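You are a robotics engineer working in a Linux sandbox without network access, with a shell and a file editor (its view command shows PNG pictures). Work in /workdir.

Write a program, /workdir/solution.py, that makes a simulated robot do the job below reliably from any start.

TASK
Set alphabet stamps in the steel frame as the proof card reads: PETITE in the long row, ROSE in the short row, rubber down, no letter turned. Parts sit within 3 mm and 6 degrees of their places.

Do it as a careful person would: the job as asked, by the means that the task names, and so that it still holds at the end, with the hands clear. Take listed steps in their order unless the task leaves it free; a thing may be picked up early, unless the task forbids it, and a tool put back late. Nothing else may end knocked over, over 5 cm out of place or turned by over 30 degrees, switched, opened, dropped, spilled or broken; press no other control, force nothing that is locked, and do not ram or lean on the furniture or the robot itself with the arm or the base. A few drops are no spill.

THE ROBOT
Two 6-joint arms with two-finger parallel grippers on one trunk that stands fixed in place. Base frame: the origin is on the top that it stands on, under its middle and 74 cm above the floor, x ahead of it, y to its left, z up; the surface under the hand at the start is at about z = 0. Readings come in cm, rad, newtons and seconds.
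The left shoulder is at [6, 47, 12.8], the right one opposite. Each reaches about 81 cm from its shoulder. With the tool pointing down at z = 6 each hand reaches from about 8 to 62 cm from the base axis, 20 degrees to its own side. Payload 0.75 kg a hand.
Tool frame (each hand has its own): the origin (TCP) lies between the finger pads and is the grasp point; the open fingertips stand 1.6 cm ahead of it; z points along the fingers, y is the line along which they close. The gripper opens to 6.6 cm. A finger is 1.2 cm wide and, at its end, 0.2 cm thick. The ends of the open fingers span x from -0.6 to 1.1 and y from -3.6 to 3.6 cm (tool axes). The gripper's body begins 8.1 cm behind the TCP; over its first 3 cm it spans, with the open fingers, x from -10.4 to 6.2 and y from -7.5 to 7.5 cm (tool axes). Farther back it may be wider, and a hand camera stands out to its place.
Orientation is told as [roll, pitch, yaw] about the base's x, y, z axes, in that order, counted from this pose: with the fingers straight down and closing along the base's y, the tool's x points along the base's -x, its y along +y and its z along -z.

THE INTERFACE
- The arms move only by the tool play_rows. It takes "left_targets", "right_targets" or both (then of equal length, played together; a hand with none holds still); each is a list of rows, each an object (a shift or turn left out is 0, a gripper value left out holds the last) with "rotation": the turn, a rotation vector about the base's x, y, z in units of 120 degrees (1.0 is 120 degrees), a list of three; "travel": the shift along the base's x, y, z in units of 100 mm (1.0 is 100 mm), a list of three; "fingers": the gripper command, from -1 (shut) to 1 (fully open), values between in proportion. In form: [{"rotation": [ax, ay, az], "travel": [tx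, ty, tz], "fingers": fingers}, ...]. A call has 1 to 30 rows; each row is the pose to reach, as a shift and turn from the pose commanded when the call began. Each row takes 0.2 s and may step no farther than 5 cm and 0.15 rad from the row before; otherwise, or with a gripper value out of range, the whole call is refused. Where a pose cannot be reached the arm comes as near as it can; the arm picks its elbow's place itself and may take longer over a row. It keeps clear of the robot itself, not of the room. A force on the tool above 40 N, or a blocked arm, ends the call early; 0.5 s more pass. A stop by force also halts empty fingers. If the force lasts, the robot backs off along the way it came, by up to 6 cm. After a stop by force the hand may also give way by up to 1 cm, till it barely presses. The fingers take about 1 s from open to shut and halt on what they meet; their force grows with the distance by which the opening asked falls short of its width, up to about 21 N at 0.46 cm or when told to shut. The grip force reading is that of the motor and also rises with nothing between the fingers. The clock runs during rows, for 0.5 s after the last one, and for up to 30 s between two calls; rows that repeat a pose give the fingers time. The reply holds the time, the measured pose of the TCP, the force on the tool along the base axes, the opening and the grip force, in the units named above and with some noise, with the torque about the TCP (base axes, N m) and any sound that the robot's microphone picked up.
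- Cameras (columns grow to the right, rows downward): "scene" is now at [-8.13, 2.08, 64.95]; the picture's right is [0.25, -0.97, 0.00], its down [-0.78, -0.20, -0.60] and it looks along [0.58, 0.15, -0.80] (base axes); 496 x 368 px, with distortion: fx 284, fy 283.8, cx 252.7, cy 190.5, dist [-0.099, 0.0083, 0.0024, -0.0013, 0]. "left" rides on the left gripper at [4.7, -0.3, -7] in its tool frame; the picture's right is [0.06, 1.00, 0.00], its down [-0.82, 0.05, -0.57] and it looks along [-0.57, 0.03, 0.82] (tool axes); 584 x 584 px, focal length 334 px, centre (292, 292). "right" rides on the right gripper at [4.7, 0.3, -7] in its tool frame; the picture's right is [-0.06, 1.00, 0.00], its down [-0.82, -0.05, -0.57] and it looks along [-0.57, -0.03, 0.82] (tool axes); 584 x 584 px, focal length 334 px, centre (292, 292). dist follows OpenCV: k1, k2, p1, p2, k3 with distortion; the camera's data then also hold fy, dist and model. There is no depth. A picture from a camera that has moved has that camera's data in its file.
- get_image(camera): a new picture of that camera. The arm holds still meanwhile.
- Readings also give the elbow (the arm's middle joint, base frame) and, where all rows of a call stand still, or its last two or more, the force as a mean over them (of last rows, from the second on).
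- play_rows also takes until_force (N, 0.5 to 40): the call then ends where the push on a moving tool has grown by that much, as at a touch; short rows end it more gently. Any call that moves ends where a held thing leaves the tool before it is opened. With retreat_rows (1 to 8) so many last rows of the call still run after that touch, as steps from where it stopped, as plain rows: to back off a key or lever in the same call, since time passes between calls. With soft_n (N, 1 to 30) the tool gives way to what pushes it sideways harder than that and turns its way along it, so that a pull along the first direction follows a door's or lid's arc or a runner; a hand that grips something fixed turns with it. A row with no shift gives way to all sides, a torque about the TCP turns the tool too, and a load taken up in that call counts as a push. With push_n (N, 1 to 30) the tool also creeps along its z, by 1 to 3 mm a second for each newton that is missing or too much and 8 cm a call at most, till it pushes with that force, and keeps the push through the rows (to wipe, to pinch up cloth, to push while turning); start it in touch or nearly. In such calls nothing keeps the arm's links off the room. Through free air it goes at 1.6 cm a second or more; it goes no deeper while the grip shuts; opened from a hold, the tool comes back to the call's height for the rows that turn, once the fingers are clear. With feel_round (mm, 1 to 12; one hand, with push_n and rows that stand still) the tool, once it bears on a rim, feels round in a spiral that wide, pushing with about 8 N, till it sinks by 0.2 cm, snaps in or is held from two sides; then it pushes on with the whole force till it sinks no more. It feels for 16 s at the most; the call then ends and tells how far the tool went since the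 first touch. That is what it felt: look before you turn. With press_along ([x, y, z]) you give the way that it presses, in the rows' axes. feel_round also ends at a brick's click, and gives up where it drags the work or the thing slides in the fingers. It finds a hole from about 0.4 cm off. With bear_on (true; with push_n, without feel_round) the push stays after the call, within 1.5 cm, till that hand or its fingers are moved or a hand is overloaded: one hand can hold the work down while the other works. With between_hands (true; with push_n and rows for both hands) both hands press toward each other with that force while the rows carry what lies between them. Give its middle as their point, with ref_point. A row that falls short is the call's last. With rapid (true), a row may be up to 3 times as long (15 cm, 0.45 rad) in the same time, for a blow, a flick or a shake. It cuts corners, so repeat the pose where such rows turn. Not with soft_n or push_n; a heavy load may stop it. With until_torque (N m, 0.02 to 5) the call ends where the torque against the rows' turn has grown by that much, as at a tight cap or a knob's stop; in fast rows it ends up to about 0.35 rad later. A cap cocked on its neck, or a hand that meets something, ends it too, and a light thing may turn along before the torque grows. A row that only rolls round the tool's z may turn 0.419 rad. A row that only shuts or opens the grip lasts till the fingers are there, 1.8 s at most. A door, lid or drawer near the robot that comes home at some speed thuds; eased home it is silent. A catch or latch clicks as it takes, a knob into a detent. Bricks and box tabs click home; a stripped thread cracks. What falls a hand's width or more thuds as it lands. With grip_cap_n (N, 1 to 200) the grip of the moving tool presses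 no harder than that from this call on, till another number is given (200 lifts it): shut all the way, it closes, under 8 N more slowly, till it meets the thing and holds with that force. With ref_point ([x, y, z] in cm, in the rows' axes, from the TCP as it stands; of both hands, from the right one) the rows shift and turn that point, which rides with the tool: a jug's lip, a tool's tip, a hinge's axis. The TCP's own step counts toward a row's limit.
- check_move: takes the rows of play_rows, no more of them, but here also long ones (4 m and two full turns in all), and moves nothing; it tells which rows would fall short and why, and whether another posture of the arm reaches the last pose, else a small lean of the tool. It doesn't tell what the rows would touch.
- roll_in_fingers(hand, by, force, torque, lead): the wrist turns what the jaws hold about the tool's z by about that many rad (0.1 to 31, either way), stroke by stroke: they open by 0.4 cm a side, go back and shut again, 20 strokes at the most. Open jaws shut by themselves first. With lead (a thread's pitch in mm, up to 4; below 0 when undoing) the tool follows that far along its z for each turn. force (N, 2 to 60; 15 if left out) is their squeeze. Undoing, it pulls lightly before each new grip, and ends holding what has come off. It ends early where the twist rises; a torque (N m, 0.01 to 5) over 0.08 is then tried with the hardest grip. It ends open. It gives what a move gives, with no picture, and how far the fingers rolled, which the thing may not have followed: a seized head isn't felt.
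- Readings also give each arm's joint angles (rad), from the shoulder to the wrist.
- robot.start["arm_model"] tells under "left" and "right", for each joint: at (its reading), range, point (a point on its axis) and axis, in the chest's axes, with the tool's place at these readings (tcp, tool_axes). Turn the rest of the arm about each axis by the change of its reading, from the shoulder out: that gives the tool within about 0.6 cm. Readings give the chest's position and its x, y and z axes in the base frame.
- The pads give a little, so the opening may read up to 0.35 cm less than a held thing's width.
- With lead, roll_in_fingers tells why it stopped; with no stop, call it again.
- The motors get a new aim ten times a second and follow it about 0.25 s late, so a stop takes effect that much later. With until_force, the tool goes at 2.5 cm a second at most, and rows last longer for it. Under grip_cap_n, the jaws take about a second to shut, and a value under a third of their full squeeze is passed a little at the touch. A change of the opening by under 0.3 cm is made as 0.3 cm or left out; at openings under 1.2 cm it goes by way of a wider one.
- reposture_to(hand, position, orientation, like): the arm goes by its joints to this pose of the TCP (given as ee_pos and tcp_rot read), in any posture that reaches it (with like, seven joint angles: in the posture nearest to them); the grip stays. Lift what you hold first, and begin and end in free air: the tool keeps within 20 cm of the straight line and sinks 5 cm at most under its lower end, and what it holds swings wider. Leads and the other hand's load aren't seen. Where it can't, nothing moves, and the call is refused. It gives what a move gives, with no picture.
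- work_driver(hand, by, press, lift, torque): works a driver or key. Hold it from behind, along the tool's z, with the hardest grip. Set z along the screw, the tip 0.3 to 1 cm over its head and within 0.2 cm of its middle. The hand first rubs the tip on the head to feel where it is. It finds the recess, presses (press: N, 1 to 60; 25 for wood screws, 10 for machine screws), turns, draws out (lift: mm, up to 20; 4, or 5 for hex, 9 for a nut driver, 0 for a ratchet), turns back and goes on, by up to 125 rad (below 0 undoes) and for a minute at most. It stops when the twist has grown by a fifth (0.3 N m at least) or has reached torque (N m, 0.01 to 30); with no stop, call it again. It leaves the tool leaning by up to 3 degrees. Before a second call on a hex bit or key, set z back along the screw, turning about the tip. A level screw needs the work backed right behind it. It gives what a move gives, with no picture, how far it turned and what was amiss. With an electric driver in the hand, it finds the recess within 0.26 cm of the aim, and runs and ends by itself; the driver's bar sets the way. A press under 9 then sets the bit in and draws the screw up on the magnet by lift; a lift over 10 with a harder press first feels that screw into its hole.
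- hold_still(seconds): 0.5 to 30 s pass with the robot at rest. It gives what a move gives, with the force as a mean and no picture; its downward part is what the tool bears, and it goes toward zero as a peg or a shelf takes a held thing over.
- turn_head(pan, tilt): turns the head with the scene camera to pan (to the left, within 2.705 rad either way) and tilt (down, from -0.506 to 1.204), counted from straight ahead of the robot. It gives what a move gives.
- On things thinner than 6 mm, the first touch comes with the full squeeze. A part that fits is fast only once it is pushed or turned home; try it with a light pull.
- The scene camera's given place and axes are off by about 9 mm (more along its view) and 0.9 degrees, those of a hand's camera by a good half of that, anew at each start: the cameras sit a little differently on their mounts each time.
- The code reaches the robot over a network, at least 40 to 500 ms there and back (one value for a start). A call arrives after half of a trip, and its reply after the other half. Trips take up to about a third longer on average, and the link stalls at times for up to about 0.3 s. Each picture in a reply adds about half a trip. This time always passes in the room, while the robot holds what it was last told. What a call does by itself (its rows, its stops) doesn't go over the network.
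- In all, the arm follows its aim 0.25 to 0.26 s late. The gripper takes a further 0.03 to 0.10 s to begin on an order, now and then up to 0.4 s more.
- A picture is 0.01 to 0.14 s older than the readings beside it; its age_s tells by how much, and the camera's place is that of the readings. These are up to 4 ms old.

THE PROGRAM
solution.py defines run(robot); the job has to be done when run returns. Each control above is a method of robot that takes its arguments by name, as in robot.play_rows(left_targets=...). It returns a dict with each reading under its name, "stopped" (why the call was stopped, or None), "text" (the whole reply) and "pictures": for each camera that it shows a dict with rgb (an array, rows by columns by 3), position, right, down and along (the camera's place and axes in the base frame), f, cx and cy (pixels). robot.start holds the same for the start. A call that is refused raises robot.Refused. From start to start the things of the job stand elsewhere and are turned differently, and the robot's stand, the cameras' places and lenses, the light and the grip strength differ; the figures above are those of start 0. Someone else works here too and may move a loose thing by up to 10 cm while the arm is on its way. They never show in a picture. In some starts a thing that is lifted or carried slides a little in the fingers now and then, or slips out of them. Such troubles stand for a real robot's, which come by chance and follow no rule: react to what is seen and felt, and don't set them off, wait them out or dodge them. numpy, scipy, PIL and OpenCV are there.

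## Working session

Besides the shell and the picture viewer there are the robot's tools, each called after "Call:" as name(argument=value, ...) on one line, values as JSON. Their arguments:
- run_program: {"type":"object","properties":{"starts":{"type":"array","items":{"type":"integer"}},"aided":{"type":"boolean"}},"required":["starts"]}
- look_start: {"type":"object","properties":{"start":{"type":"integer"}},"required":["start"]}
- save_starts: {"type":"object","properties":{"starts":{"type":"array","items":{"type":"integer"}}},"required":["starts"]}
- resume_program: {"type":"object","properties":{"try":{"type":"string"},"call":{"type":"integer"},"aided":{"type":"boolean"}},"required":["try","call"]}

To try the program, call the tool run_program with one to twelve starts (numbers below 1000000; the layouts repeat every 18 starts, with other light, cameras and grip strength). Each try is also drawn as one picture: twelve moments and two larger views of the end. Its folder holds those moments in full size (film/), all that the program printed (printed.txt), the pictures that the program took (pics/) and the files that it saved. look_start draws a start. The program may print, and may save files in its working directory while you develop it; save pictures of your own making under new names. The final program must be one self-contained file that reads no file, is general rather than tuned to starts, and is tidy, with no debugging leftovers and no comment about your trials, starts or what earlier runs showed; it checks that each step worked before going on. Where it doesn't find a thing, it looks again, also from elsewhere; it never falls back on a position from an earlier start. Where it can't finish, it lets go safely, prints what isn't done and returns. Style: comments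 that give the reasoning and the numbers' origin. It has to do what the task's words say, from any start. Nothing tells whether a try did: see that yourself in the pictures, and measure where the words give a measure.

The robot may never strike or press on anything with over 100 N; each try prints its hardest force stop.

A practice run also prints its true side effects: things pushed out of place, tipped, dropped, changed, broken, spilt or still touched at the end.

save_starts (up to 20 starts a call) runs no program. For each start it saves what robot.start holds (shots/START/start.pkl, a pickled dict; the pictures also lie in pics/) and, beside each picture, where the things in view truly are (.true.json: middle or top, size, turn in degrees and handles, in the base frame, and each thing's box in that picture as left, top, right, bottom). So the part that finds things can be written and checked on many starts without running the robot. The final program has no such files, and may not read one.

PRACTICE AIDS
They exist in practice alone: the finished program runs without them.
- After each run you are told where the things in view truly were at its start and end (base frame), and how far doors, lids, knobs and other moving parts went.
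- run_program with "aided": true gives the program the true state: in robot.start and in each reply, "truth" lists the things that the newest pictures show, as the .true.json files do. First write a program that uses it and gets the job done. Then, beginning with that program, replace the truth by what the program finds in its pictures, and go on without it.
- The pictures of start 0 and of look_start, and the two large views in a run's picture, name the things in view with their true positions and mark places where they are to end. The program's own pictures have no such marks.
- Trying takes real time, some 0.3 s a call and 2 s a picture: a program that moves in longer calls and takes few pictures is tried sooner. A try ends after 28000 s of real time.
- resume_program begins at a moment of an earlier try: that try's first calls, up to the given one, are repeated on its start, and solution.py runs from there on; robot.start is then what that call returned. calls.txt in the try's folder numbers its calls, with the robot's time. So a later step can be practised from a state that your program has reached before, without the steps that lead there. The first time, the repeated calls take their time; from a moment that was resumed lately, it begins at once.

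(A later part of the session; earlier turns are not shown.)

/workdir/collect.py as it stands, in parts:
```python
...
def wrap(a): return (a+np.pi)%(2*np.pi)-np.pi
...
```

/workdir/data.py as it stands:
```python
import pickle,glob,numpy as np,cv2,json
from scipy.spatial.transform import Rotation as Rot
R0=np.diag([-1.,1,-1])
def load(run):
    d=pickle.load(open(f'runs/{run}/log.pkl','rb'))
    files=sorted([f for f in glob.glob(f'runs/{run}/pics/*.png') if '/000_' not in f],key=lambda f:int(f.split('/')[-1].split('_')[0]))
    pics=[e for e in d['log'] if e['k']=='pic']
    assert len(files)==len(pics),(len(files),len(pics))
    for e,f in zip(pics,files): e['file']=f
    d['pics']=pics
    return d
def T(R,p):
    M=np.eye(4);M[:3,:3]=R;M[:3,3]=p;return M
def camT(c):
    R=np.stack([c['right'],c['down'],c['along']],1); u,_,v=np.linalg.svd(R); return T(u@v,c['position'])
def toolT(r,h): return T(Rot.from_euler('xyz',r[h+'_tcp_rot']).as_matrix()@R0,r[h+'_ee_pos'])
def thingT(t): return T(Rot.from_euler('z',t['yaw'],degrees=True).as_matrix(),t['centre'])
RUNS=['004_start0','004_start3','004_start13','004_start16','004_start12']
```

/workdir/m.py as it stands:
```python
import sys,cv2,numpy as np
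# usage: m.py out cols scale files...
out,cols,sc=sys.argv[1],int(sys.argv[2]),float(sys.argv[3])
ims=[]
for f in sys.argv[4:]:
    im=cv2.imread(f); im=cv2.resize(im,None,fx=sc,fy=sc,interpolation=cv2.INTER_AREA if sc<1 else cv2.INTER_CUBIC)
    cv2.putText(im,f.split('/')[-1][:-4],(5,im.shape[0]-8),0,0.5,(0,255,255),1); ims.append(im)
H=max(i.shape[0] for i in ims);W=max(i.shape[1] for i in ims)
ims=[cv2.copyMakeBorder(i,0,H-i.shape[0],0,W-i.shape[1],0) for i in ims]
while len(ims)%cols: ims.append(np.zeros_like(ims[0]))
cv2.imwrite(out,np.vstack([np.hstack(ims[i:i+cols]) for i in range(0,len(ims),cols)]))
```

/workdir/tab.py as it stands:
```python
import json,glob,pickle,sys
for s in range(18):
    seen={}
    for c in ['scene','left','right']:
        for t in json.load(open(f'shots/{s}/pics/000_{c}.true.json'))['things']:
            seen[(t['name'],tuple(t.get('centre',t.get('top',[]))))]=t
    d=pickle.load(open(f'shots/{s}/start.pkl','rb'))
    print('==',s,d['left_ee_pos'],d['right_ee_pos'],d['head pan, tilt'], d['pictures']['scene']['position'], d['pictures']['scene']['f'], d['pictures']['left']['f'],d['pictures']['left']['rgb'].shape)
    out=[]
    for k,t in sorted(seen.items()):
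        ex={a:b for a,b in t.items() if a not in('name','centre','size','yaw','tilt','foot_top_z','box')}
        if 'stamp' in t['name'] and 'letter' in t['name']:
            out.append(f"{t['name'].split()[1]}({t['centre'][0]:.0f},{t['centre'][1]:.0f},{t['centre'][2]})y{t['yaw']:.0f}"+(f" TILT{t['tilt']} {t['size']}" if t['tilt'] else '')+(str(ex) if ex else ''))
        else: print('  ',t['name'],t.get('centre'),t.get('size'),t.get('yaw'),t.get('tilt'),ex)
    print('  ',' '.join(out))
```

View /workdir/v/a.png

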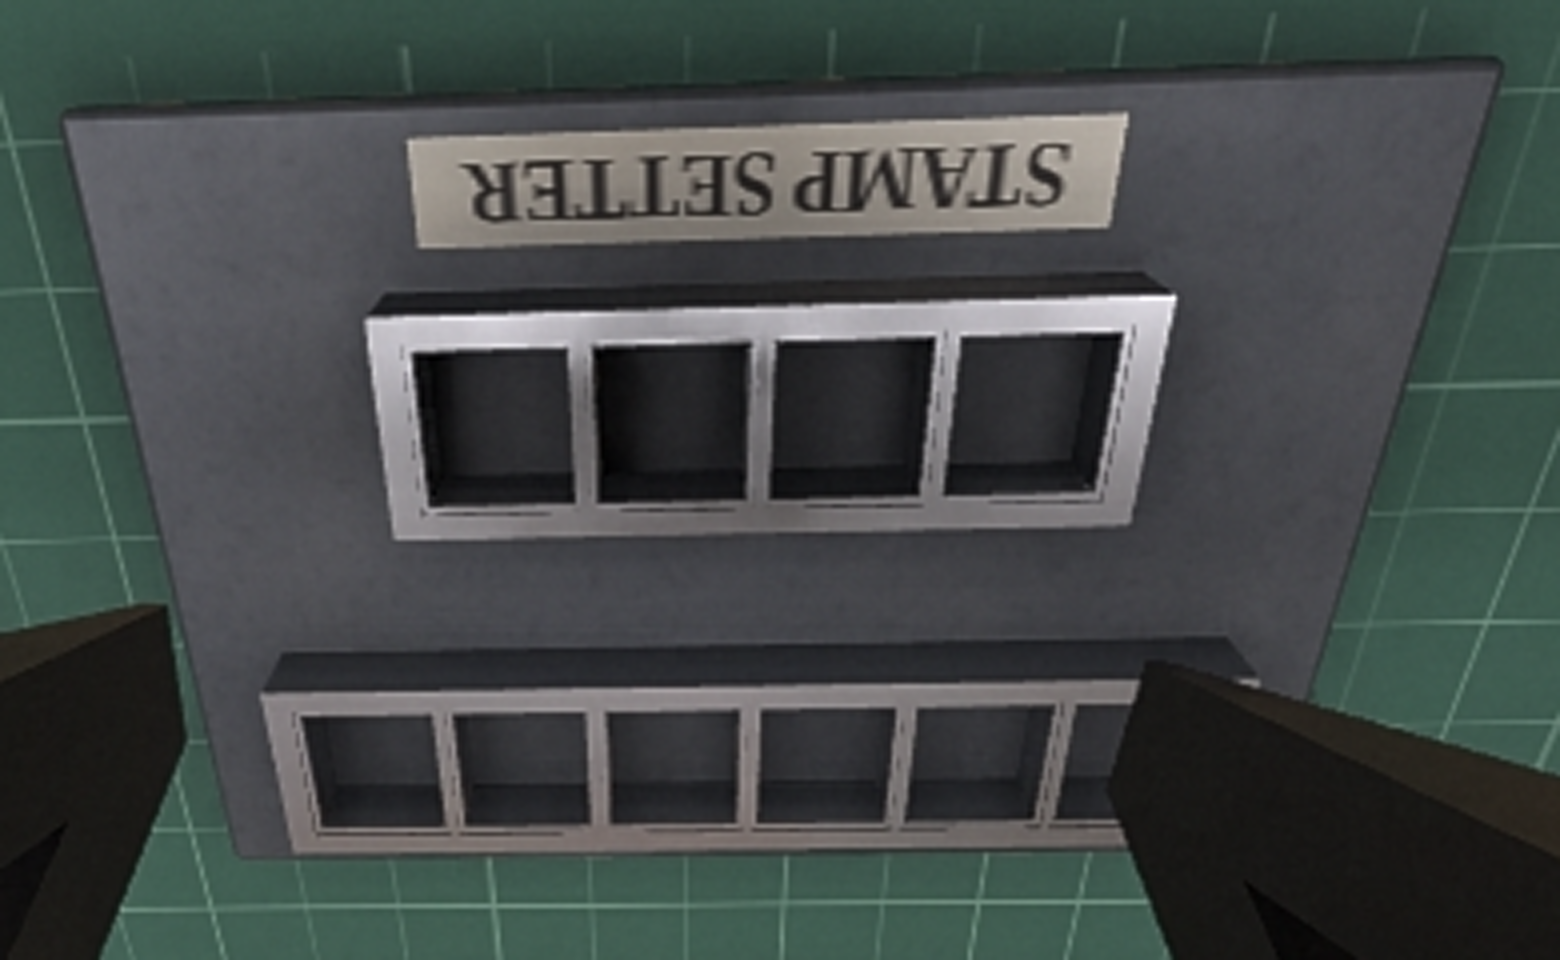

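```bash
cd /workdir; cat > t1.py <<'E'
from data import *
from scipy.optimize import least_squares
np.set_printoptions(precision=3,suppress=True,linewidth=150)
d=load('004_start12'); e=[e for e in d['pics'] if e['tag']=='frame'][0]
fr=[t for t in d['truth'] if 'frame' in t['name']][0]; F=thingT(fr); F[2,3]=0.6
M=np.linalg.inv(camT(e['cam']))@F
def pts(g):
    zp,lw,l0,l1,p,a,b,y1,y2,zl=g; sx=1.5*p+b; lx=2.5*p+b; H=2.4
    return [((63,120),(10,-6.4,zp)),((1502,68),(-10,-6.4,zp)),((235,857),(10,6.4,zp)),((407,139),(lw,l0,zp)),((1128,112),(-lw,l0,zp)),((417,248),(lw,l1,zp)),((1111,227),(-lw,l1,zp)),
    ((365,319),(sx,y2-b,H)),((1176,294),(-sx,y2-b,H)),((393,540),(sx,y2+b,H)),((1130,523),(-sx,y2+b,H)),((385,296),(sx,y2-b,zp)),((1143,272),(-sx,y2-b,zp)),
    ((262,693),(lx,y1-b,H)),((294,852),(lx,y1+b,H)),((282,654),(lx,y1-b,zp)),((1228,637),(-lx,y1-b,zp)),
    ((413,353),(1.5*p+a,y2-a,zl)),((568,348),(1.5*p-a,y2-a,zl)),((575,502),(1.5*p-a,y2+a,zl)),((428,507),(1.5*p+a,y2+a,zl)),
    ((960,337),(-1.5*p+a,y2-a,zl)),((1121,333),(-1.5*p-a,y2-a,zl)),((1091,489),(-1.5*p-a,y2+a,zl)),((944,495),(-1.5*p+a,y2+a,zl)),
    ((302,717),(2.5*p+a,y1-a,zl)),((434,714),(2.5*p-a,y1-a,zl)),((445,826),(2.5*p-a,y1+a,zl)),((319,827),(2.5*p+a,y1+a,zl)),
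    ((915,706),(-1.5*p+a,y1-a,zl)),((1055,703),(-1.5*p-a,y1-a,zl)),((1036,820),(-1.5*p-a,y1+a,zl)),((905,822),(-1.5*p+a,y1+a,zl))]
def res(x):
    P=pts(x[6:]); uv=(np.array([p[0] for p in P])+.5)/4+[140,60]; X=np.array([p[1] for p in P])
    X=Rot.from_rotvec(x[:3]).apply(X)+x[3:6]; C=X@M[:3,:3].T+M[:3,3]
    return (C[:,:2]/C[:,2:]*334.1+292-uv).ravel()
s=least_squares(res,[0]*6+[.6,5,-6,-4,2.7,1.2,1.8,3.6,-2,2.3]); print(s.x,np.std(s.fun))
E
python3 t1.py
```

```text
[ 0.068  0.053 -0.023 -1.133  1.55  -0.008  0.911  5.09  -6.011 -4.587  2.669  1.146  1.676  3.627 -2.302  2.24 ] 0.5076193364927641
```

```bash
cd /workdir; cat > ef.py <<'E'
# offline edge fitting for measuring the frame
from data import *
from scipy.optimize import least_squares
F_=334.1; C_=291.5
def ex(v): return T(Rot.from_rotvec(v[:3]).as_matrix(),v[3:])
def proj(M,X):
    C=X@M[:3,:3].T+M[:3,3]; return C[:,:2]/np.maximum(C[:,2:],.5)*F_+C_
def rect(x0,x1,y0,y1,z,n):
    # points, inward normals
    P=[];N=[]
    for a,b,nn,k in(((x0,y0),(x1,y0),(0,1),n[0]),((x0,y1),(x1,y1),(0,-1),n[0]),((x0,y0),(x0,y1),(1,0),n[1]),((x1,y0),(x1,y1),(-1,0),n[1])):
        s=(np.arange(k)+.5)/k
        P.append(np.c_[np.outer(1-s,a)+np.outer(s,b),np.full(k,z)]); N.append(np.tile([*nn,0],(k,1)))
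    return np.vstack(P),np.vstack(N).astype(float)
def model(g):
    zp,lw,l0,l1,p,a,b,y1,y2,zl,H,pw,ph,bx=g
    parts=[(*rect(-pw,pw,-ph,ph,zp,(30,20)),0),(*rect(-lw,lw,l0,l1,zp,(20,3)),1)]
    for n,y in((6,y1),(4,y2)):
        w=(n-1)/2*p+bx; parts.append((*rect(-w,w,y-b,y+b,H,(n*6,6)),2))
        for i in range(n):
            x=(i-(n-1)/2)*p; P,N=rect(x-a,x+a,y-a,y+a,zl,(4,4)); parts.append((P,-N,3))
    return np.vstack([q[0] for q in parts]),np.vstack([q[1] for q in parts]),np.concatenate([np.full(len(q[0]),q[2]) for q in parts])
def prep(f):
    im=cv2.imread(f)[:,:,::-1].astype(np.float32)
    g=cv2.GaussianBlur(im,(0,0),0.7); L=g.mean(2)
    sat=-(np.abs(g[...,1]-g[...,0])+np.abs(g[...,1]-g[...,2]))*1.5
    dark=cv2.morphologyEx((cv2.blur(L,(5,5))<38).astype(np.uint8),cv2.MORPH_OPEN,np.ones((13,13)))
    dark[:205]=0; dark=cv2.dilate(dark,np.ones((15,15)))
    return L,sat,dark
def frame2d(M,P,N):
    uv=proj(M,P); t=proj(M,P+.02*np.cross(N,[0,0,1]))-uv; t/=np.linalg.norm(t,axis=1,keepdims=True)+1e-9
    n=np.c_[-t[:,1],t[:,0]]; n*=np.sign(((proj(M,P+.02*N)-uv)*n).sum(1))[:,None]; return uv,t,n
def samp(I,uv): return cv2.remap(I,uv[...,0].astype(np.float32),uv[...,1].astype(np.float32),cv2.INTER_LINEAR,borderMode=cv2.BORDER_REPLICATE)
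def profiles(I,M,P,N,K,rng):
    L,sat,dark=I; uv,t,n=frame2d(M,P,N)
    s=np.arange(-rng-1,rng+1.01,.5); q=uv[:,None]+s[None,:,None]*n[:,None]
    pr=sum(np.where((K==0)[:,None],samp(sat,q+o*t[:,None]),samp(L,q+o*t[:,None])) for o in(-2,0,2))/3
    d=pr[:,4:]-pr[:,:-4]; s=s[2:-2]
    ok=(uv.min(1)>4)&(uv.max(1)<579)&(samp(dark,uv[None])[0]==0)
    return uv,n,s,d,ok
def measure(I,M,P,N,K,rng):
    uv,n,s,d,ok=profiles(I,M,P,N,K,rng)
    pk=(d[:,1:-1]>=d[:,2:])&(d[:,1:-1]>d[:,:-2]); j=np.argmax(d[:,1:-1]*pk*np.exp(-.5*(s[1:-1]/rng)**2),1)+1; i=np.arange(len(j))
    a,b,c=d[i,j-1],d[i,j],d[i,j+1]; off=s[j]+.25*(a-c)/np.minimum(a-2*b+c,-1e-6)
    ok&=(b>8)&pk[i,j-1]
    return uv+off[:,None]*n,n,ok
def jac(M,P,n):
    uv=proj(M,P); return np.stack([((proj(M@ex(np.eye(6)[k]*1e-4),P)-uv)*n).sum(1)*1e4 for k in range(6)],1)
def coarse(I,M,P,N,K,piv,rng=np.random.default_rng(0)):
    for R,sc in((45,1),(20,.4),(10,.15)):
        uv,n,s,d,ok=profiles(I,M,P,N,K,R)
        A=T(np.eye(3),piv); J=jac(M@A,P-piv,n)[ok]; S=np.clip(d[ok]/25,0,1).astype(np.float32)
        mu=np.zeros(6); Cv=np.diag((np.array([.05,.05,.05,.6,.6,.6])*sc)**2)
        for it in range(8):
            Sb=cv2.GaussianBlur(S,(0,1),max(2,R/4*.75**it))
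            X=rng.multivariate_normal(mu,Cv,1500); idx=np.clip(np.rint((X@J.T+R)*2).astype(int),0,S.shape[1]-1)
            v=Sb[np.arange(len(S))[None],idx].sum(1); el=X[np.argsort(-v)[:30]]; mu=el.mean(0); Cv=np.cov(el.T)*1.5
        M=M@A@ex(mu)@np.linalg.inv(A)
    return M
def refine(I,M,P,N,K,rs=(6,4,3,2.5)):
    for rg in rs:
        q,n,ok=measure(I,M,P,N,K,rg)
        for it in range(4):
            r=((q-proj(M,P))*n).sum(1); J=jac(M,P,n); w=ok/(1+(r/(rg/5))**2)
            M=M@ex(np.linalg.solve(J.T@(J*w[:,None])+1e-3*np.eye(6),J.T@(w*r)))
    r=((q-proj(M,P))*n).sum(1); vis=profiles(I,M,P,N,K,2)[4]
    return M,q,n,ok&(abs(r)<1.2),vis
E
cat > t1.py <<'E'
from ef import *
np.set_printoptions(precision=3,suppress=True,linewidth=150)
g=np.array([.9,5.09,-6.01,-4.59,2.67,1.15,1.68,3.63,-2.3,2.3,2.4,10,6.4,1.68])
P,N,K=model(g); out=[]
for run in RUNS:
    d=load(run); fr=[t for t in d['truth'] if 'frame' in t['name']][0]; F=thingT(fr); F[2,3]=0.6; fs=[]
    for e in d['pics']:
        if e['tag'] not in('frame','small'): continue
        I=prep(e['file']); M=np.linalg.inv(camT(e['cam']))@F; piv=(np.linalg.inv(F)@toolT(e['r'],e['h']))[:3,3]
        best=None
        for k in range(3):
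            M1,q,n,ok,vis=refine(I,coarse(I,M,P,N,K,piv),P,N,K); sc=ok.sum()/vis.sum()
            if best is None or sc>best[0]: best=(sc,M1)
            if sc>.65: break
        fs.append(best[0]); out.append(dict(run=run,e=e,M=best[1],sc=best[0],F=F))
    print(run,np.round(fs,2))
pickle.dump(out,open('fits.pkl','wb'))
E
time python3 t1.py
```

```text
004_start0 [0.84 0.82 0.97 0.8  0.94 0.87 0.84 0.95 0.92 0.94 0.88 0.87 0.88 0.9  0.86 0.87 0.88 0.87 0.88 0.86 0.89 0.9  0.87 0.89 0.88 0.87 0.87 0.88 0.87
 0.87]
004_start3 [0.82 0.82 0.82 0.78 0.78 0.79 0.81 0.82 0.89 0.87 0.86 0.85 0.86 0.85 0.85 0.82 0.86 0.85 0.84 0.87 0.85 0.86 0.85 0.83 0.85 0.85 0.85 0.79 0.86
 0.85]
004_start13 [0.9  0.85 0.83 0.86 0.64 0.94 0.82 0.87 0.77 0.86 0.79 0.83 0.84 0.84 0.84 0.82 0.8  0.78 0.77 0.83 0.83 0.83 0.82 0.79 0.8  0.78 0.81 0.84 0.84
 0.83]
004_start16 [0.88 0.9  0.83 0.91 0.92 0.91 0.86 0.8  0.9  0.77 0.94 0.91 0.93 0.95 0.9  0.92 0.92 0.9  0.91 0.89 0.9  0.88 0.89 0.89 0.89 0.87 0.9  0.9  0.9
 0.91]
004_start12 [0.87 0.85 0.8  0.92 0.77 0.92 0.84 0.87 0.87 0.9  0.91 0.9  0.91 0.9  0.91 0.9  0.92 0.91 0.89 0.91 0.9  0.91 0.89 0.9  0.9  0.9  0.9  0.89 0.9
 0.91]
real	0m24.787s
user	0m48.549s
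sys	0m0.366s
```

```bash
cd /workdir; export OMP_NUM_THREADS=1 OPENBLAS_NUM_THREADS=1; cat > t2.py <<'E'
from ef import *
np.set_printoptions(precision=3,suppress=True,linewidth=170)
g=np.array([.9,5.09,-6.01,-4.59,2.67,1.15,1.68,3.63,-2.3,2.3,2.4,10,6.4,1.68])
out=pickle.load(open('fits.pkl','rb')); use=[o for o in out if o['e']['tag']=='frame' and o['sc']>.7]
for o in use: o['I']=prep(o['e']['file'])
free=[0,1,2,3,4,5,6,7,8,9,12,13]
for it in range(5):
    P,N,K=model(g); H=np.zeros((len(free),)*2); b=np.zeros(len(free)); rr=[]
    for o in use:
        M,q,n,ok,vis=refine(o['I'],o['M'],P,N,K,(3,2.5)); o['M']=M
        uv=proj(M,P); r=((q-uv)*n).sum(1); w=ok/(1+(r/.5)**2); J=jac(M,P,n)
        G=np.stack([((proj(M,model(g+np.eye(len(g))[k]*1e-4)[0])-uv)*n).sum(1)*1e4 for k in free],1)
        G=G-J@np.linalg.solve(J.T@(J*w[:,None]),J.T@(G*w[:,None])); H+=G.T@(G*w[:,None]); b+=G.T@(w*r); rr.append([np.std(r[ok&(K==k)]) if (ok&(K==k)).any() else np.nan for k in range(4)]+[ok.sum()/vis.sum()])
    g[free]+=np.linalg.solve(H,b); print(g,np.nanmean(rr,0))
P,N,K=model(g)
for o in out:
    o.pop('I',0); o['M']=refine(prep(o['e']['file']),o['M'],P,N,K,(3,2.5))[0]
pickle.dump(out,open('fits.pkl','wb'))
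for o in out:
    if o['run'] in RUNS[3:] and (o['e']['tag']=='frame' or o['run']==RUNS[4]):
        C=o['F']@np.linalg.inv(o['M']); Cr=camT(o['e']['cam'])
        print(o['run'][4:],o['e']['tag'],Cr[:3,3],C[:3,3]-Cr[:3,3],np.degrees(Rot.from_matrix(C[:3,:3]@Cr[:3,:3].T).as_rotvec()),o['e']['r']['left_tcp_rot'][2])
E
python3 t2.py
```

```text
[ 0.827  5.063 -5.969 -4.545  2.632  1.133  1.64   3.553 -2.314  2.298  2.4   10.     6.381  1.729] [0.316 0.346 0.411 0.326 0.857]
[ 0.797  5.051 -5.962 -4.535  2.622  1.128  1.632  3.528 -2.319  2.297  2.4   10.     6.384  1.73 ] [0.323 0.186 0.18  0.199 0.932]
[ 0.776  5.043 -5.958 -4.528  2.616  1.126  1.628  3.515 -2.319  2.297  2.4   10.     6.387  1.728] [0.304 0.205 0.168 0.191 0.949]
[ 0.761  5.039 -5.955 -4.523  2.613  1.124  1.626  3.509 -2.317  2.297  2.4   10.     6.388  1.726] [0.282 0.228 0.165 0.189 0.957]
[ 0.747  5.037 -5.953 -4.519  2.61   1.123  1.624  3.506 -2.315  2.297  2.4   10.     6.39   1.724] [0.28  0.251 0.163 0.19  0.964]
start16 frame [25.08  9.07 23.11] [-0.828 -0.28   0.882] [-1.367 -0.362  1.223] -0.728
start16 frame [24.69  8.89 16.42] [-0.723 -0.217  0.886] [-1.403 -0.135  1.325] -0.708
start16 frame [32.23 13.98 17.07] [-0.412  0.112  0.946] [-0.876  0.115  1.38 ] -1.726
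start16 frame [25.99 18.61 20.43] [-0.756  0.077  0.866] [-1.318  0.014  1.225] -1.459
start16 frame [30.34 19.38 20.73] [-0.46   0.206  0.976] [-0.85   0.223  1.294] -1.998
start16 frame [31.07  3.02 19.26] [-0.072 -0.526  1.096] [-0.44  -1.042  1.35 ] 1.423
start16 frame [24.5   3.14 16.4 ] [ 0.051 -0.541  1.019] [-0.289 -1.008  1.532] 1.26
start16 frame [33.77  6.55 19.69] [ 0.283 -0.064  0.995] [ 0.135 -0.254  1.307] 2.779
start16 frame [30.18  5.93 16.92] [ 0.06  -0.066  0.937] [ 0.015 -0.161  1.285] -2.965
start16 frame [32.37 10.62 18.21] [0.015 0.212 0.953] [-0.156  0.188  1.347] -2.761
start12 frame [20.97 15.71 22.74] [ 0.133 -0.117  0.381] [-3.053  3.886  1.314] -0.118
start12 frame [28.97 23.64 19.05] [-0.846  0.782 -0.45 ] [-3.597  3.041  2.135] -2.895
start12 frame [34.76 22.69 19.74] [-0.718  0.483 -0.216] [-4.342  2.636  1.764] -2.548
start12 frame [30.64 25.9  17.44] [-0.762  0.217  0.005] [-4.202  1.828  2.472] -2.41
start12 frame [31.9  25.69 16.05] [-0.807  0.576 -0.21 ] [-4.27   2.287  2.586] -2.777
start12 frame [30.32 17.06 20.46] [0.615 0.469 0.584] [-4.721  2.422  1.975] 1.089
start12 frame [33.03 17.34 20.57] [-0.527  0.88  -0.11 ] [-4.044  2.838  1.708] 2.965
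start12 frame [26.69 19.77 20.55] [0.299 0.662 0.429] [-4.651  2.452  2.068] 1.566
start12 frame [22.55 21.66 19.88] [0.401 0.122 0.471] [-4.006  2.811  1.973] 0.602
start12 frame [26.02 20.88 19.79] [-0.116 -0.292  0.182] [-3.501  2.971  1.85 ] -0.726
start12 small [28.92 24.76 16.15] [-0.649 -0.092 -0.152] [-3.521  2.416  2.454] -1.568
start12 small [28.79 25.13 15.78] [-0.664 -0.104 -0.142] [-3.551  2.354  2.515] -1.571
start12 small [28.76 24.95 16.08] [-0.668 -0.087 -0.17 ] [-3.536  2.371  2.49 ] -1.567
start12 small [28.86 24.78 15.77] [-0.658 -0.101 -0.135] [-3.527  2.38   2.505] -1.567
start12 small [28.87 24.73 15.68] [-0.638 -0.085 -0.163] [-3.525  2.392  2.54 ] -1.567
start12 small [28.81 24.83 15.71] [-0.66  -0.109 -0.137] [-3.548  2.365  2.52 ] -1.567
start12 small [28.8  24.83 15.88] [-0.652 -0.094 -0.139] [-3.527  2.404  2.482] -1.569
start12 small [28.77 24.9  15.95] [-0.666 -0.104 -0.132] [-3.571  2.424  2.484] -1.569
start12 small [28.94 25.   15.95] [-0.646 -0.107 -0.128] [-3.532  2.367  2.49 ] -1.569
start12 small [29.03 24.92 15.86] [-0.645 -0.111 -0.147] [-3.561  2.366  2.503] -1.569
start12 small [28.94 25.01 15.9 ] [-0.665 -0.088 -0.139] [-3.578  2.365  2.504] -1.569
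start12 small [28.95 24.99 15.59] [-0.64  -0.094 -0.168] [-3.534  2.342  2.55 ] -1.569
start12 small [29.01 24.94 15.47] [-0.651 -0.101 -0.157] [-3.548  2.345  2.56 ] -1.569
start12 small [29.11 25.1  15.49] [-0.659 -0.091 -0.145] [-3.579  2.344  2.537] -1.569
start12 small [28.93 24.97 15.52] [-0.644 -0.078 -0.151] [-3.537  2.354  2.537] -1.568
start12 small [28.94 24.93 15.69] [-0.633 -0.071 -0.15 ] [-3.587  2.348  2.514] -1.567
start12 small [29.16 24.73 15.81] [-0.655 -0.091 -0.129] [-3.57   2.363  2.505] -1.567
start12 small [29.12 24.73 15.84] [-0.643 -0.068 -0.134] [-3.564  2.385  2.496] -1.567
start12 small [29.07 24.79 15.89] [-0.636 -0.103 -0.144] [-3.552  2.398  2.479] -1.568
start12 small [28.8  25.11 15.59] [-0.668 -0.101 -0.167] [-3.539  2.357  2.539] -1.567
```

```bash
cd /workdir; export OMP_NUM_THREADS=1 OPENBLAS_NUM_THREADS=1; cat >> ef.py <<'E'
def modelv(g,M):
    P,N,K=model(g); c=np.linalg.inv(M)[:3,3]
    P[(K==0)&(((c-P)*N).sum(1)<0),2]=0.03
    return P,N,K
def fk(m,q):
    M=np.eye(4)
    for a,p,q0,qq in zip(m['axis'],m['point'],m['at'],q):
        a=np.array(a,float);p=np.array(p)
        if not a.any(): continue
        R=Rot.from_rotvec(a/np.linalg.norm(a)*(qq-q0)).as_matrix(); M=M@T(R,p-R@p)
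    A=np.array(m['tool_axes']).T; u,_,v=np.linalg.svd(A)
    M=M@T(u@v,m['tcp']); M[2,3]+=12.8; return M
E
cat > t2.py <<'E'
from ef import *
np.set_printoptions(precision=3,suppress=True,linewidth=170)
g=np.array([.6,5.0,-5.9,-4.5,2.6,1.13,1.62,3.5,-2.3,2.3,2.4,10,6.4,1.72])
out=pickle.load(open('fits.pkl','rb')); use=[o for o in out if o['e']['tag']=='frame' and o['sc']>.7]
for o in use: o['I']=prep(o['e']['file'])
free=[0,1,2,3,5,6,7,8,9,11,12,13]
for it in range(6):
    H=np.zeros((len(free),)*2); b=np.zeros(len(free)); rr=[]
    for o in use:
        P,N,K=modelv(g,o['M'])
        M,q,n,ok,vis=refine(o['I'],o['M'],P,N,K,(3,2.5)); 
        uv=proj(M,P); r=((q-uv)*n).sum(1); w=ok/(1+(r/.5)**2); J=jac(M,P,n)
        G=np.stack([((proj(M,modelv(g+np.eye(len(g))[k]*1e-4,o['M'])[0])-uv)*n).sum(1)*1e4 for k in free],1); o['M']=M
        G=G-J@np.linalg.solve(J.T@(J*w[:,None]),J.T@(G*w[:,None])); H+=G.T@(G*w[:,None]); b+=G.T@(w*r); rr.append([np.std(r[ok&(K==k)]) if (ok&(K==k)).any() else np.nan for k in range(4)]+[ok.sum()/vis.sum()])
    g[free]+=np.linalg.solve(H,b)
print(g,np.nanmean(rr,0))
for o in out:
    o.pop('I',0); o['M']=refine(prep(o['e']['file']),o['M'],*modelv(g,o['M']),(3,2.5))[0]
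pickle.dump(out,open('fits.pkl','wb'))
for run in RUNS:
    d=load(run); s0=pickle.load(open(f"shots/{run.split('start')[1]}/start.pkl",'rb'))
    h='left'; m=d['start']['arm_model'][h]; mount=np.linalg.inv(toolT(s0,h))@camT(s0['pictures'][h])
    obs=[o for o in out if o['run']==run and o['sc']>.7 and o['e']['h']==h][:12]
    def res(x):
        R=[]
        for o in obs:
            q=np.array(o['e']['r'][h+'_joint angles']); dq=np.array([x[0],x[1],0,x[2],x[3],x[4],0])
            C=fk(m,q+dq)@np.linalg.inv(fk(m,q))@camT(o['e']['cam'])@np.linalg.inv(mount)@ex(x[5:11])@mount
            Ct=o['F']@np.linalg.inv(o['M']); R.append(np.r_[(C-Ct)[:3,3],Rot.from_matrix(C[:3,:3]@Ct[:3,:3].T).as_rotvec()*15])
        return np.r_[np.ravel(R),x*1e-3]
    s=least_squares(res,np.zeros(11)); print(run,np.degrees(s.x[:8]),s.x[8:],'rms',np.std(s.fun[:-11].reshape(-1,6),0))
    e=d['log'][30]; print('  fk err',(fk(m,e['r'][h+'_joint angles'])-toolT(e['r'],h))[:3,3],mount[:3,3])
E
python3 t2.py
```

```text
[ 0.754  5.017 -5.927 -4.496  2.6    1.119  1.618  3.496 -2.303  2.298  2.4    9.96   6.369  1.717] [0.238 0.27  0.16  0.191 0.969]
004_start0 [ 2.163  0.87  -0.596 -4.71  -0.054  0.229 -0.132 -5.073] [ 0.093 -0.385 -0.595] rms [0.065 0.039 0.05  0.022 0.02  0.01 ]
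  fk err [-0.011  0.018 -0.036] [ 4.746 -0.208 -6.979]
004_start3 [ 1.575 -0.326  0.995 -2.539 -2.268  0.384  0.01   0.934] [ 0.415  0.194 -0.729] rms [0.03  0.038 0.029 0.022 0.032 0.013]
  fk err [-0.02  -0.003 -0.006] [ 4.69  -0.32  -7.013]
004_start13 [ 0.571 -0.019 -0.153 -0.717 -0.255 -0.351  0.267 -1.36 ] [ 0.022  0.275 -0.13 ] rms [0.021 0.029 0.025 0.038 0.018 0.007]
  fk err [-0.007 -0.034  0.013] [ 4.626 -0.349 -7.009]
004_start16 [ 0.459 -0.07   0.397 -0.03  -1.096  0.54  -0.357 -1.806] [ 0.265 -0.254 -1.102] rms [0.04  0.035 0.038 0.014 0.019 0.013]
  fk err [0.001 0.014 0.022] [ 4.844 -0.341 -6.995]
004_start12 [-1.914 -1.05   1.352  5.093 -1.339 -0.198  0.279  1.745] [-0.365 -0.33  -0.006] rms [0.037 0.03  0.031 0.01  0.02  0.019]
  fk err [-0.017 -0.005 -0.017] [ 4.817 -0.316 -7.001]
```

```bash
cd /workdir
export OMP_NUM_THREADS=1 OPENBLAS_NUM_THREADS=1; cat >> ef.py <<'E'
def boxedges(c,a=1.1,z0=-4.3,z1=0,n=10):
    """edge points (P, tangent, kind) of a box seen from c (box coords; top at z=0)"""
    lo=np.array([-a,-a,z0]);hi=np.array([a,a,z1]);P=[];Tn=[];K=[]
    for ax in range(3):
        u,v=[k for k in range(3) if k!=ax]
        for su in(0,1):
            for sv in(0,1):
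                fu=c[u]>hi[u] if su else c[u]<lo[u]; fv=c[v]>hi[v] if sv else c[v]<lo[v]
                if not(fu or fv): continue
                m=n if ax<2 else int(1.5*n)
                p=np.zeros((m,3)); p[:,u]=(lo,hi)[su][u]; p[:,v]=(lo,hi)[sv][v]; p[:,ax]=lo[ax]+(hi[ax]-lo[ax])*np.linspace(.1,.9,m)
                P.append(p); Tn.append(np.tile(np.eye(3)[ax],(m,1))); K.append(np.full(m,(0 if ax==2 else 2 if sv else 4)+(fu and fv)))
    return np.vstack(P),np.vstack(Tn),np.concatenate(K)
def cprof(g,dark,M,P,Tn,rng):
    uv=proj(M,P); t=proj(M,P+.02*Tn)-uv; t/=np.linalg.norm(t,axis=1,keepdims=True)+1e-9; n=np.c_[-t[:,1],t[:,0]]
    s=np.arange(-rng-1,rng+1.01,.5); q=uv[:,None]+s[None,:,None]*n[:,None]
    pr=sum(samp(g,q+o*t[:,None]) for o in(-1.5,0,1.5))/3
    d=np.linalg.norm(pr[:,4:]-pr[:,:-4],axis=2); s=s[2:-2]
    ok=(uv.min(1)>4)&(uv.max(1)<579)&(samp(dark,uv[None])[0]==0)&((P@M[2,:3]+M[2,3])>3)
    return uv,n,s,d,ok
def cmeasure(g,dark,M,P,Tn,rng):
    uv,n,s,d,ok=cprof(g,dark,M,P,Tn,rng)
    pk=(d[:,1:-1]>=d[:,2:])&(d[:,1:-1]>d[:,:-2]); j=np.argmax(d[:,1:-1]*pk*np.exp(-.5*(s[1:-1]/rng)**2),1)+1; i=np.arange(len(j))
    a,b,c=d[i,j-1],d[i,j],d[i,j+1]; off=s[j]+.25*(a-c)/np.minimum(a-2*b+c,-1e-6)
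    return uv+off[:,None]*n,n,ok&(b>8)&pk[i,j-1],ok
def ccoarse(g,dark,M,P,Tn,piv,sig,R,rng=np.random.default_rng(0)):
    uv,n,s,d,ok=cprof(g,dark,M,P,Tn,R)
    A=T(np.eye(3),piv); J=jac(M@A,P-piv,n)[ok]; S=np.clip(d[ok]/40,0,1).astype(np.float32)
    mu=np.zeros(6); Cv=np.diag(np.array(sig)**2)
    for it in range(8):
        Sb=cv2.GaussianBlur(S,(0,1),max(1,R/4*.7**it))
        X=rng.multivariate_normal(mu,Cv,1000); idx=np.clip(np.rint((X@J.T+R)*2).astype(int),0,S.shape[1]-1)
        v=Sb[np.arange(len(S))[None],idx].sum(1); el=X[np.argsort(-v)[:25]]; mu=el.mean(0); Cv=np.cov(el.T)*1.5
    return M@A@ex(mu)@np.linalg.inv(A)
def crefine(g,dark,M,P,Tn,rs,prior=1e-3):
    for rg in rs:
        q,n,ok,vis=cmeasure(g,dark,M,P,Tn,rg)
        for it in range(3):
            r=((q-proj(M,P))*n).sum(1); J=jac(M,P,n); w=ok/(1+(r/(rg/5))**2)
            M=M@ex(np.linalg.solve(J.T@(J*w[:,None])+np.diag(np.ones(6)*prior),J.T@(w*r)))
    r=((q-proj(M,P))*n).sum(1)
    return M,r,n,ok&(abs(r)<1.2),vis
E
cat > t3.py <<'E'
# true camera poses for all pictures, from the true places of things
from ef import *
np.set_printoptions(precision=3,suppress=True,linewidth=170)
G=np.array([.78,5.015,-5.925,-4.5,2.6,1.12,1.618,3.5,-2.3,2.3,2.4,9.96,6.37,1.718])
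allout=[]
for run in RUNS:
    d=load(run); s0=pickle.load(open(f"shots/{run.split('start')[1]}/start.pkl",'rb'))
    fr=[t for t in d['truth'] if 'frame' in t['name']][0]; F=thingT(fr); F[2,3]=.6
    bd=[t for t in d['truth'] if 'board' in t['name']]; B=thingT(bd[0]) if bd else thingT(dict(yaw=-90,centre=[35,7,.3]))
    st=[t for t in d['truth'] if 'letter' in t['name'] and t['tilt']==0]
    for h in('left','right'):
        m=d['start']['arm_model'][h]; mount=np.linalg.inv(toolT(s0,h))@camT(s0['pictures'][h]); x=np.zeros(11); obs=[]
        def pred(e,x):
            q=np.array(e['r'][h+'_joint angles']); dq=np.array([x[0],x[1],0,x[2],x[3],x[4],0])
            if 'A' not in e: e['A']=np.linalg.inv(fk(m,q))@camT(e['cam'])@np.linalg.inv(mount)
            return fk(m,q+dq)@e['A']@ex(x[5:11])@mount
        pics=[e for e in d['pics'] if e['h']==h]; pics=[e for e in pics if e['tag']=='frame']+pics[:1]+[e for e in pics if e['tag'] in('high','low')]; sc=[]
        for e in pics:
            C=pred(e,x); c=C[:3,3]; I=prep(e['file']); g=cv2.GaussianBlur(cv2.imread(e['file']).astype(np.float32),(0,0),.7)
            P,N,K=modelv(G,np.linalg.inv(C)@F); parts=[(F,P[::2],np.cross(N,[0,0,1])[::2])]
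            P,N=rect(-37,37,-14.5,14.5,.3,(70,30)); P[((np.linalg.inv(B)@C)[:3,3]-P).__mul__(N).sum(1)<0,2]=-.3; parts.append((B,P,np.cross(N,[0,0,1])))
            for t in st:
                S=thingT(t); S[2,3]+=2.3; P,Tn,K=boxedges((np.linalg.inv(S)@C)[:3,3],n=6); parts.append((S,P[K<4],Tn[K<4]))
            P=np.vstack([p@A[:3,:3].T+A[:3,3] for A,p,t in parts]); Tn=np.vstack([t@A[:3,:3].T for A,p,t in parts])
            best=None
            for k in range(4):
                M=np.linalg.inv(C); piv=(C@np.linalg.inv(mount))[:3,3]; s=1 if (len(obs)<4 or k>1) else .3
                M=ccoarse(g,I[2],M,P,Tn,piv,np.array([.04]*3+[.5]*3)*s,40*s); M=ccoarse(g,I[2],M,P,Tn,piv,[.008]*3+[.1]*3,8)
                M,r,n,ok,vis=crefine(g,I[2],M,P,Tn,(5,4,3,3)); v=ok.sum()/vis.sum()
                if best is None or v>best[0]: best=(v,M)
                if v>.6: break
            sc.append(best[0])
            if best[0]>.55:
                obs.append(dict(run=run,h=h,e=e,C=np.linalg.inv(best[1]),m=m,mount=mount,truth=d['truth']))
                def res(x):
                    R=[]
                    for o in obs:
                        C=pred(o['e'],x);Ct=o['C']; R.append(np.r_[(C-Ct)[:3,3],Rot.from_matrix(C[:3,:3]@Ct[:3,:3].T).as_rotvec()*15])
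                    return np.r_[np.ravel(R),x*.05/np.array([.03,.015,.02,.06,.04,.01,.01,.06,.5,.5,.6])]
                if len(obs)<6 or len(obs)%4==0 or e is pics[-1]: s_=least_squares(res,x,loss='soft_l1',f_scale=.1,max_nfev=8); x=s_.x
        print(run,h,np.round(sc,1)); print('   ',np.degrees(x[:8]),x[8:],'rms',np.std(s_.fun[:-11].reshape(-1,6),0)); allout+=obs
pickle.dump(allout,open('poses.pkl','wb'))
E
time python3 t3.py
```

```text
004_start0 left [0.9 0.9 0.9 0.8 0.9 0.9 0.8 0.9 0.9 0.9 0.8 0.9 0.9 0.8 0.8 0.9 0.9 0.9 0.9 0.9 0.9 0.9 0.9 0.9 0.9 0.9 0.8 0.8 0.9 0.8 0.9 1. ]
    [ 2.039  0.76  -0.083 -4.469 -0.515  0.173 -0.071 -4.866] [ 0.096 -0.481 -0.831] rms [0.284 0.091 0.068 0.033 0.033 0.01 ]
004_start0 right [0.8 0.7 0.7 0.5 0.5 0.9 0.9 0.9 0.8]
    [-0.338  1.788 -2.873 -0.852  2.614 -0.113 -0.407 -3.729] [ 0.167  0.314 -0.125] rms [1.497 1.386 2.295 0.85  1.08  0.092]
004_start3 left [0.8 0.9 0.9 0.9 0.9 0.9 0.9 0.9 0.9 0.9 0.9 0.9 0.9 0.9 0.8 0.8 0.8 0.9 0.9 0.9 0.9 0.7 0.9 0.9 1.  1.  0.9 0.9]
    [ 1.434 -0.456  1.218 -2.318 -2.317  0.33  -0.101  1.151] [ 0.426  0.213 -0.899] rms [0.092 0.161 0.095 0.026 0.02  0.015]
004_start3 right [0.9 0.9 0.9 0.9 0.9 0.9 0.9 0.9 0.9 1.  0.8]
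    [ 1.575 -0.131  0.332 -2.913 -1.541 -0.175 -0.369  0.214] [ 0.56  -0.068 -0.436] rms [0.08  0.107 0.048 0.023 0.033 0.023]
004_start13 left [0.8 0.9 0.8 0.9 0.7 0.9 0.9 0.8 0.8 0.9 0.9 0.9 0.9 0.9 0.9 0.9 0.9 0.9 0.9 1.  1.  0.9 0.9 0.9 0.8 0.9 1. ]
    [ 0.524 -0.187  0.388 -0.653 -0.763 -0.248  0.297 -1.293] [ 0.006  0.301 -0.299] rms [0.06  0.085 0.058 0.018 0.025 0.018]
004_start13 right [0.8 0.9 0.9 0.9 0.8 0.8 0.9 0.9 0.9 0.8 0.9 0.9]
    [-0.183 -0.523  0.852  0.856 -1.222 -0.182 -0.448  3.553] [ 0.699  0.129 -0.718] rms [0.026 0.062 0.054 0.02  0.012 0.011]
004_start16 left [0.8 0.9 0.9 0.9 0.9 0.9 0.9 0.8 0.8 0.8 0.9 0.9 0.9 0.9 0.9 0.9 0.8 0.9 0.9 1.  0.9 0.9 0.9 0.9 0.9 0.9]
    [ 0.32  -0.102  0.318  0.182 -0.984  0.516 -0.299 -1.626] [ 0.249 -0.282 -1.128] rms [0.039 0.076 0.071 0.017 0.015 0.009]
004_start16 right [0.9 0.9 0.9 0.9 0.9 0.9 0.8 0.8 0.8 0.8 0.8 0.9 0.9]
    [ 1.422 -0.166  0.614 -1.977 -1.787 -0.225 -0.021  0.312] [ 0.083  0.082 -0.37 ] rms [0.082 0.144 0.049 0.019 0.024 0.016]
004_start12 left [0.8 0.9 0.9 0.9 0.8 0.9 0.8 0.9 0.9 0.9 0.9 0.9 0.9 0.9 0.8 0.9 0.9 0.8 0.9 0.8 0.9 0.9 1.  0.9 0.9 0.9 0.8]
    [-2.225 -0.746  0.907  5.184 -0.958 -0.203  0.341  2.057] [-0.421 -0.375  0.031] rms [0.182 0.072 0.059 0.027 0.028 0.021]
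004_start12 right [0.9 0.9 1.  0.9 1.  0.9 0.9 0.9 0.8 0.8 0.9 0.9 0.8]
    [-0.378 -0.24   0.107  1.309  0.194 -0.251  0.158  2.372] [ 0.095  0.784 -0.105] rms [0.027 0.041 0.032 0.014 0.01  0.004]
real	0m34.582s
user	0m33.969s
sys	0m0.495s
```

```bash
cd /workdir; export OMP_NUM_THREADS=1 OPENBLAS_NUM_THREADS=1; cat > t4.py <<'E'
from ef import *
np.set_printoptions(precision=3,suppress=True,linewidth=170)
obs=pickle.load(open('poses.pkl','rb')); faces={}; N_=130; S_=50.  # 50 px/cm
gx=(np.arange(N_)-(N_-1)/2)/S_; GX,GY=np.meshgrid(gx,-gx); GP=np.c_[GX.ravel(),GY.ravel(),0*GX.ravel()]
for o in obs:
    im=cv2.imread(o['e']['file']).astype(np.float32); g=cv2.GaussianBlur(im,(0,0),.7); dark=prep(o['e']['file'])[2]
    for t in o['truth']:
        if 'letter' not in t['name'] or t['tilt']: continue
        S=thingT(t); S[2,3]+=2.3; M=np.linalg.inv(o['C'])@S; c=np.linalg.inv(M)[:3,3]
        if M[2,3]<4 or M[2,3]>20 or c[2]/np.linalg.norm(c)<.7: continue
        uv=proj(M,GP)
        if uv.min()<3 or uv.max()>580 or samp(dark,uv.reshape(N_,N_,2)).any(): continue
        P,Tn,K=boxedges(c); s=(K==2)|(K==3)
        M,r,n,ok,vis=crefine(g,dark,M,P[s],Tn[s],(4,3,2.5),np.array([1e7,1e7,0,0,0,0]))
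        if ok.mean()<.8: continue
        faces.setdefault(t['name'].split()[1].upper(),[]).append((M[2,3],samp(im,proj(M,GP).reshape(N_,N_,2))))
rows=[];tem={}
for k in sorted(faces):
    f=sorted(faces[k],key=lambda a:a[0])[:14]; print(k,len(faces[k]),f[0][0],f[-1][0])
    ims=[a[1].mean(2) for a in f]; ims=[i/np.percentile(i[20:110,20:110],70) for i in ims]; av=np.mean(ims,0).astype(np.float32)
    for it in range(2):
        al=[];Ws=[]
        for i in ims:
            W=cv2.findTransformECC(av[18:112,18:112],i[18:112,18:112].astype(np.float32),np.eye(2,3,dtype=np.float32),cv2.MOTION_AFFINE,(3,30,1e-4),None,3)[1]
            W[:,2]+=18-W[:,:2]@[18,18]; Ws.append(W)
        Wm=np.mean(Ws,0)-np.eye(2,3)
        av=np.mean([cv2.warpAffine(i,W-Wm,(N_,N_),flags=cv2.INTER_CUBIC|cv2.WARP_INVERSE_MAP,borderMode=cv2.BORDER_REPLICATE) for i,W in zip(ims,Ws)],0).astype(np.float32)
    tem[k]=av; rows.append(np.clip(av*200,0,255))
pickle.dump(tem,open('letters.pkl','wb'))
cv2.imwrite('v/a.png',cv2.resize(np.vstack([np.hstack(rows[:6]),np.hstack(rows[6:])]),None,fx=2,fy=2))
E
time python3 t4.py
```

```text
B 21 10.873773472286121 18.303672351502595
C 14 10.974060765619612 18.284329563280497
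E 38 10.26162850426068 14.910550894998881
F 20 11.413721819766177 17.957940618561082
I 9 9.754854991243416 18.878371926604192
L 19 9.71062069193109 18.259347484929556
O 13 10.109885547919172 18.680326620656334
P 10 13.156712154966502 18.910998094767585
Q 21 11.862070559685312 17.13185356518083
R 10 11.565746580181507 19.090967100008868
S 15 12.77385089612783 19.180166704326005
T 31 12.342495127562552 16.907383828714032[ WARN:0@9.991] global loadsave.cpp:1063 imwrite_ Unsupported depth image for selected encoder is fallbacked to CV_8U.

real	0m10.294s
user	0m9.915s
sys	0m0.260s
```

View /workdir/v/a.png

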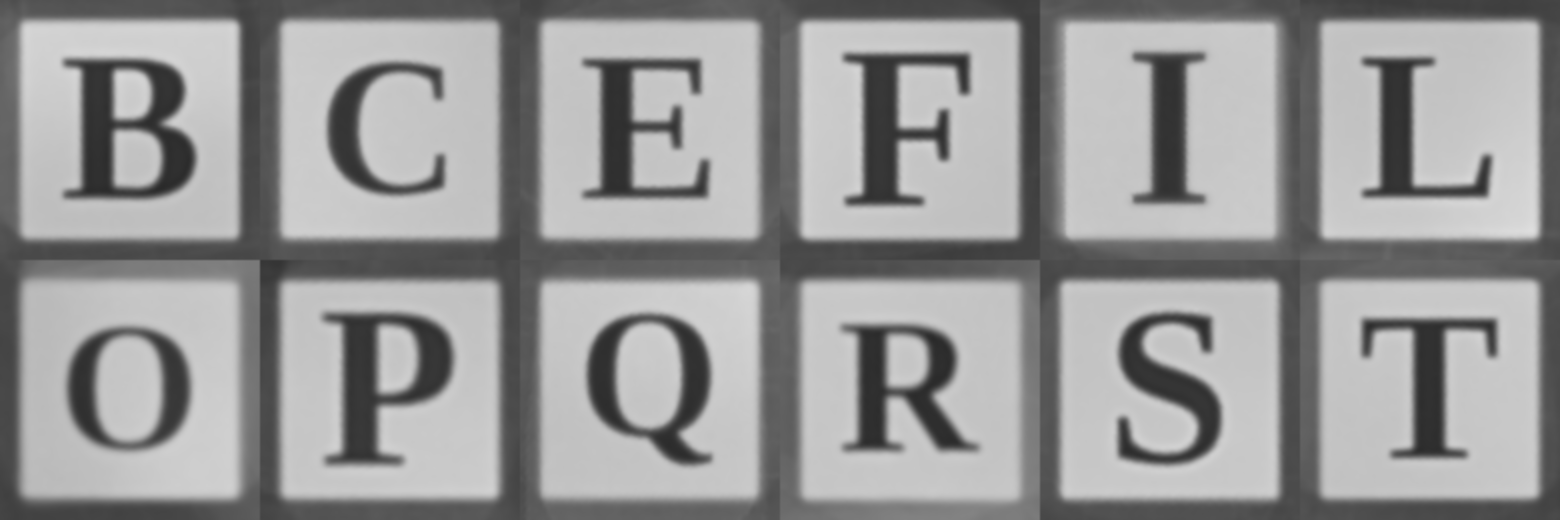

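```bash
cd /workdir; export OMP_NUM_THREADS=1 OPENBLAS_NUM_THREADS=1; cat > t5.py <<'E'
from ef import *
tem=pickle.load(open('letters.pkl','rb')); out={}
for k,a in tem.items():
    bg=cv2.GaussianBlur(cv2.morphologyEx(a,cv2.MORPH_CLOSE,np.ones((31,31))),(0,0),2); a=a/bg
    a=a+0.7*(a-cv2.GaussianBlur(a,(0,0),2.0))
    b=cv2.resize(a,None,fx=8,fy=8,interpolation=cv2.INTER_CUBIC); m=(b<0.645).astype(np.uint8); m[:150]=0;m[-150:]=0;m[:,:150]=0;m[:,-150:]=0
    cs,hh=cv2.findContours(m,cv2.RETR_CCOMP,cv2.CHAIN_APPROX_NONE); L=[]
    for c in cs:
        if len(c)<100: continue
        p=cv2.approxPolyDP(c,4.2,True)[:,0]; p=np.rint((p-519.5)/4*[1,-1]).astype(int); L.append(p)
    out[k]=L; print(k,[len(p) for p in L],[cv2.contourArea(p.astype(np.float32),True) for p in L])
import textwrap
s='GLYPHS = {\n'
for k,L in out.items():
    txt=' / '.join(' '.join(f'{x},{y}' for x,y in p) for p in L)
    ls=textwrap.wrap(txt,86); s+=f'    "{k}": '+'\n         '.join('"'+l+(' ' if i<len(ls)-1 else '')+'"' for i,l in enumerate(ls))+',\n'
open('glyphs.txt','w').write(s+'}\n')
d=load('004_start16'); ims=[]
for e in [e for e in d['pics'] if e['tag']=='fing'][:6]:
    im=cv2.imread(e['file']); ims.append((255*(im/255.)**.5).astype(np.uint8))
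cv2.imwrite('v/a.png',np.vstack([np.hstack(ims[:3]),np.hstack(ims[3:])]))
E
python3 t5.py; wc glyphs.txt
```

```text
B [32, 13, 12] [14169.5, -2557.5, -1713.0]
C [46] [5315.0]
E [44] [7436.0]
F [43] [8083.5]
I [21] [5781.0]
L [26] [6063.0]
O [23, 20] [12251.0, -6195.0]
P [30, 14] [11841.5, -2527.5]
Q [37, 18] [13531.5, -5949.0]
R [36, 12] [9937.5, -2024.0]
S [53] [7128.5]
T [31] [6404.5]
  49  568 4046 glyphs.txt
```

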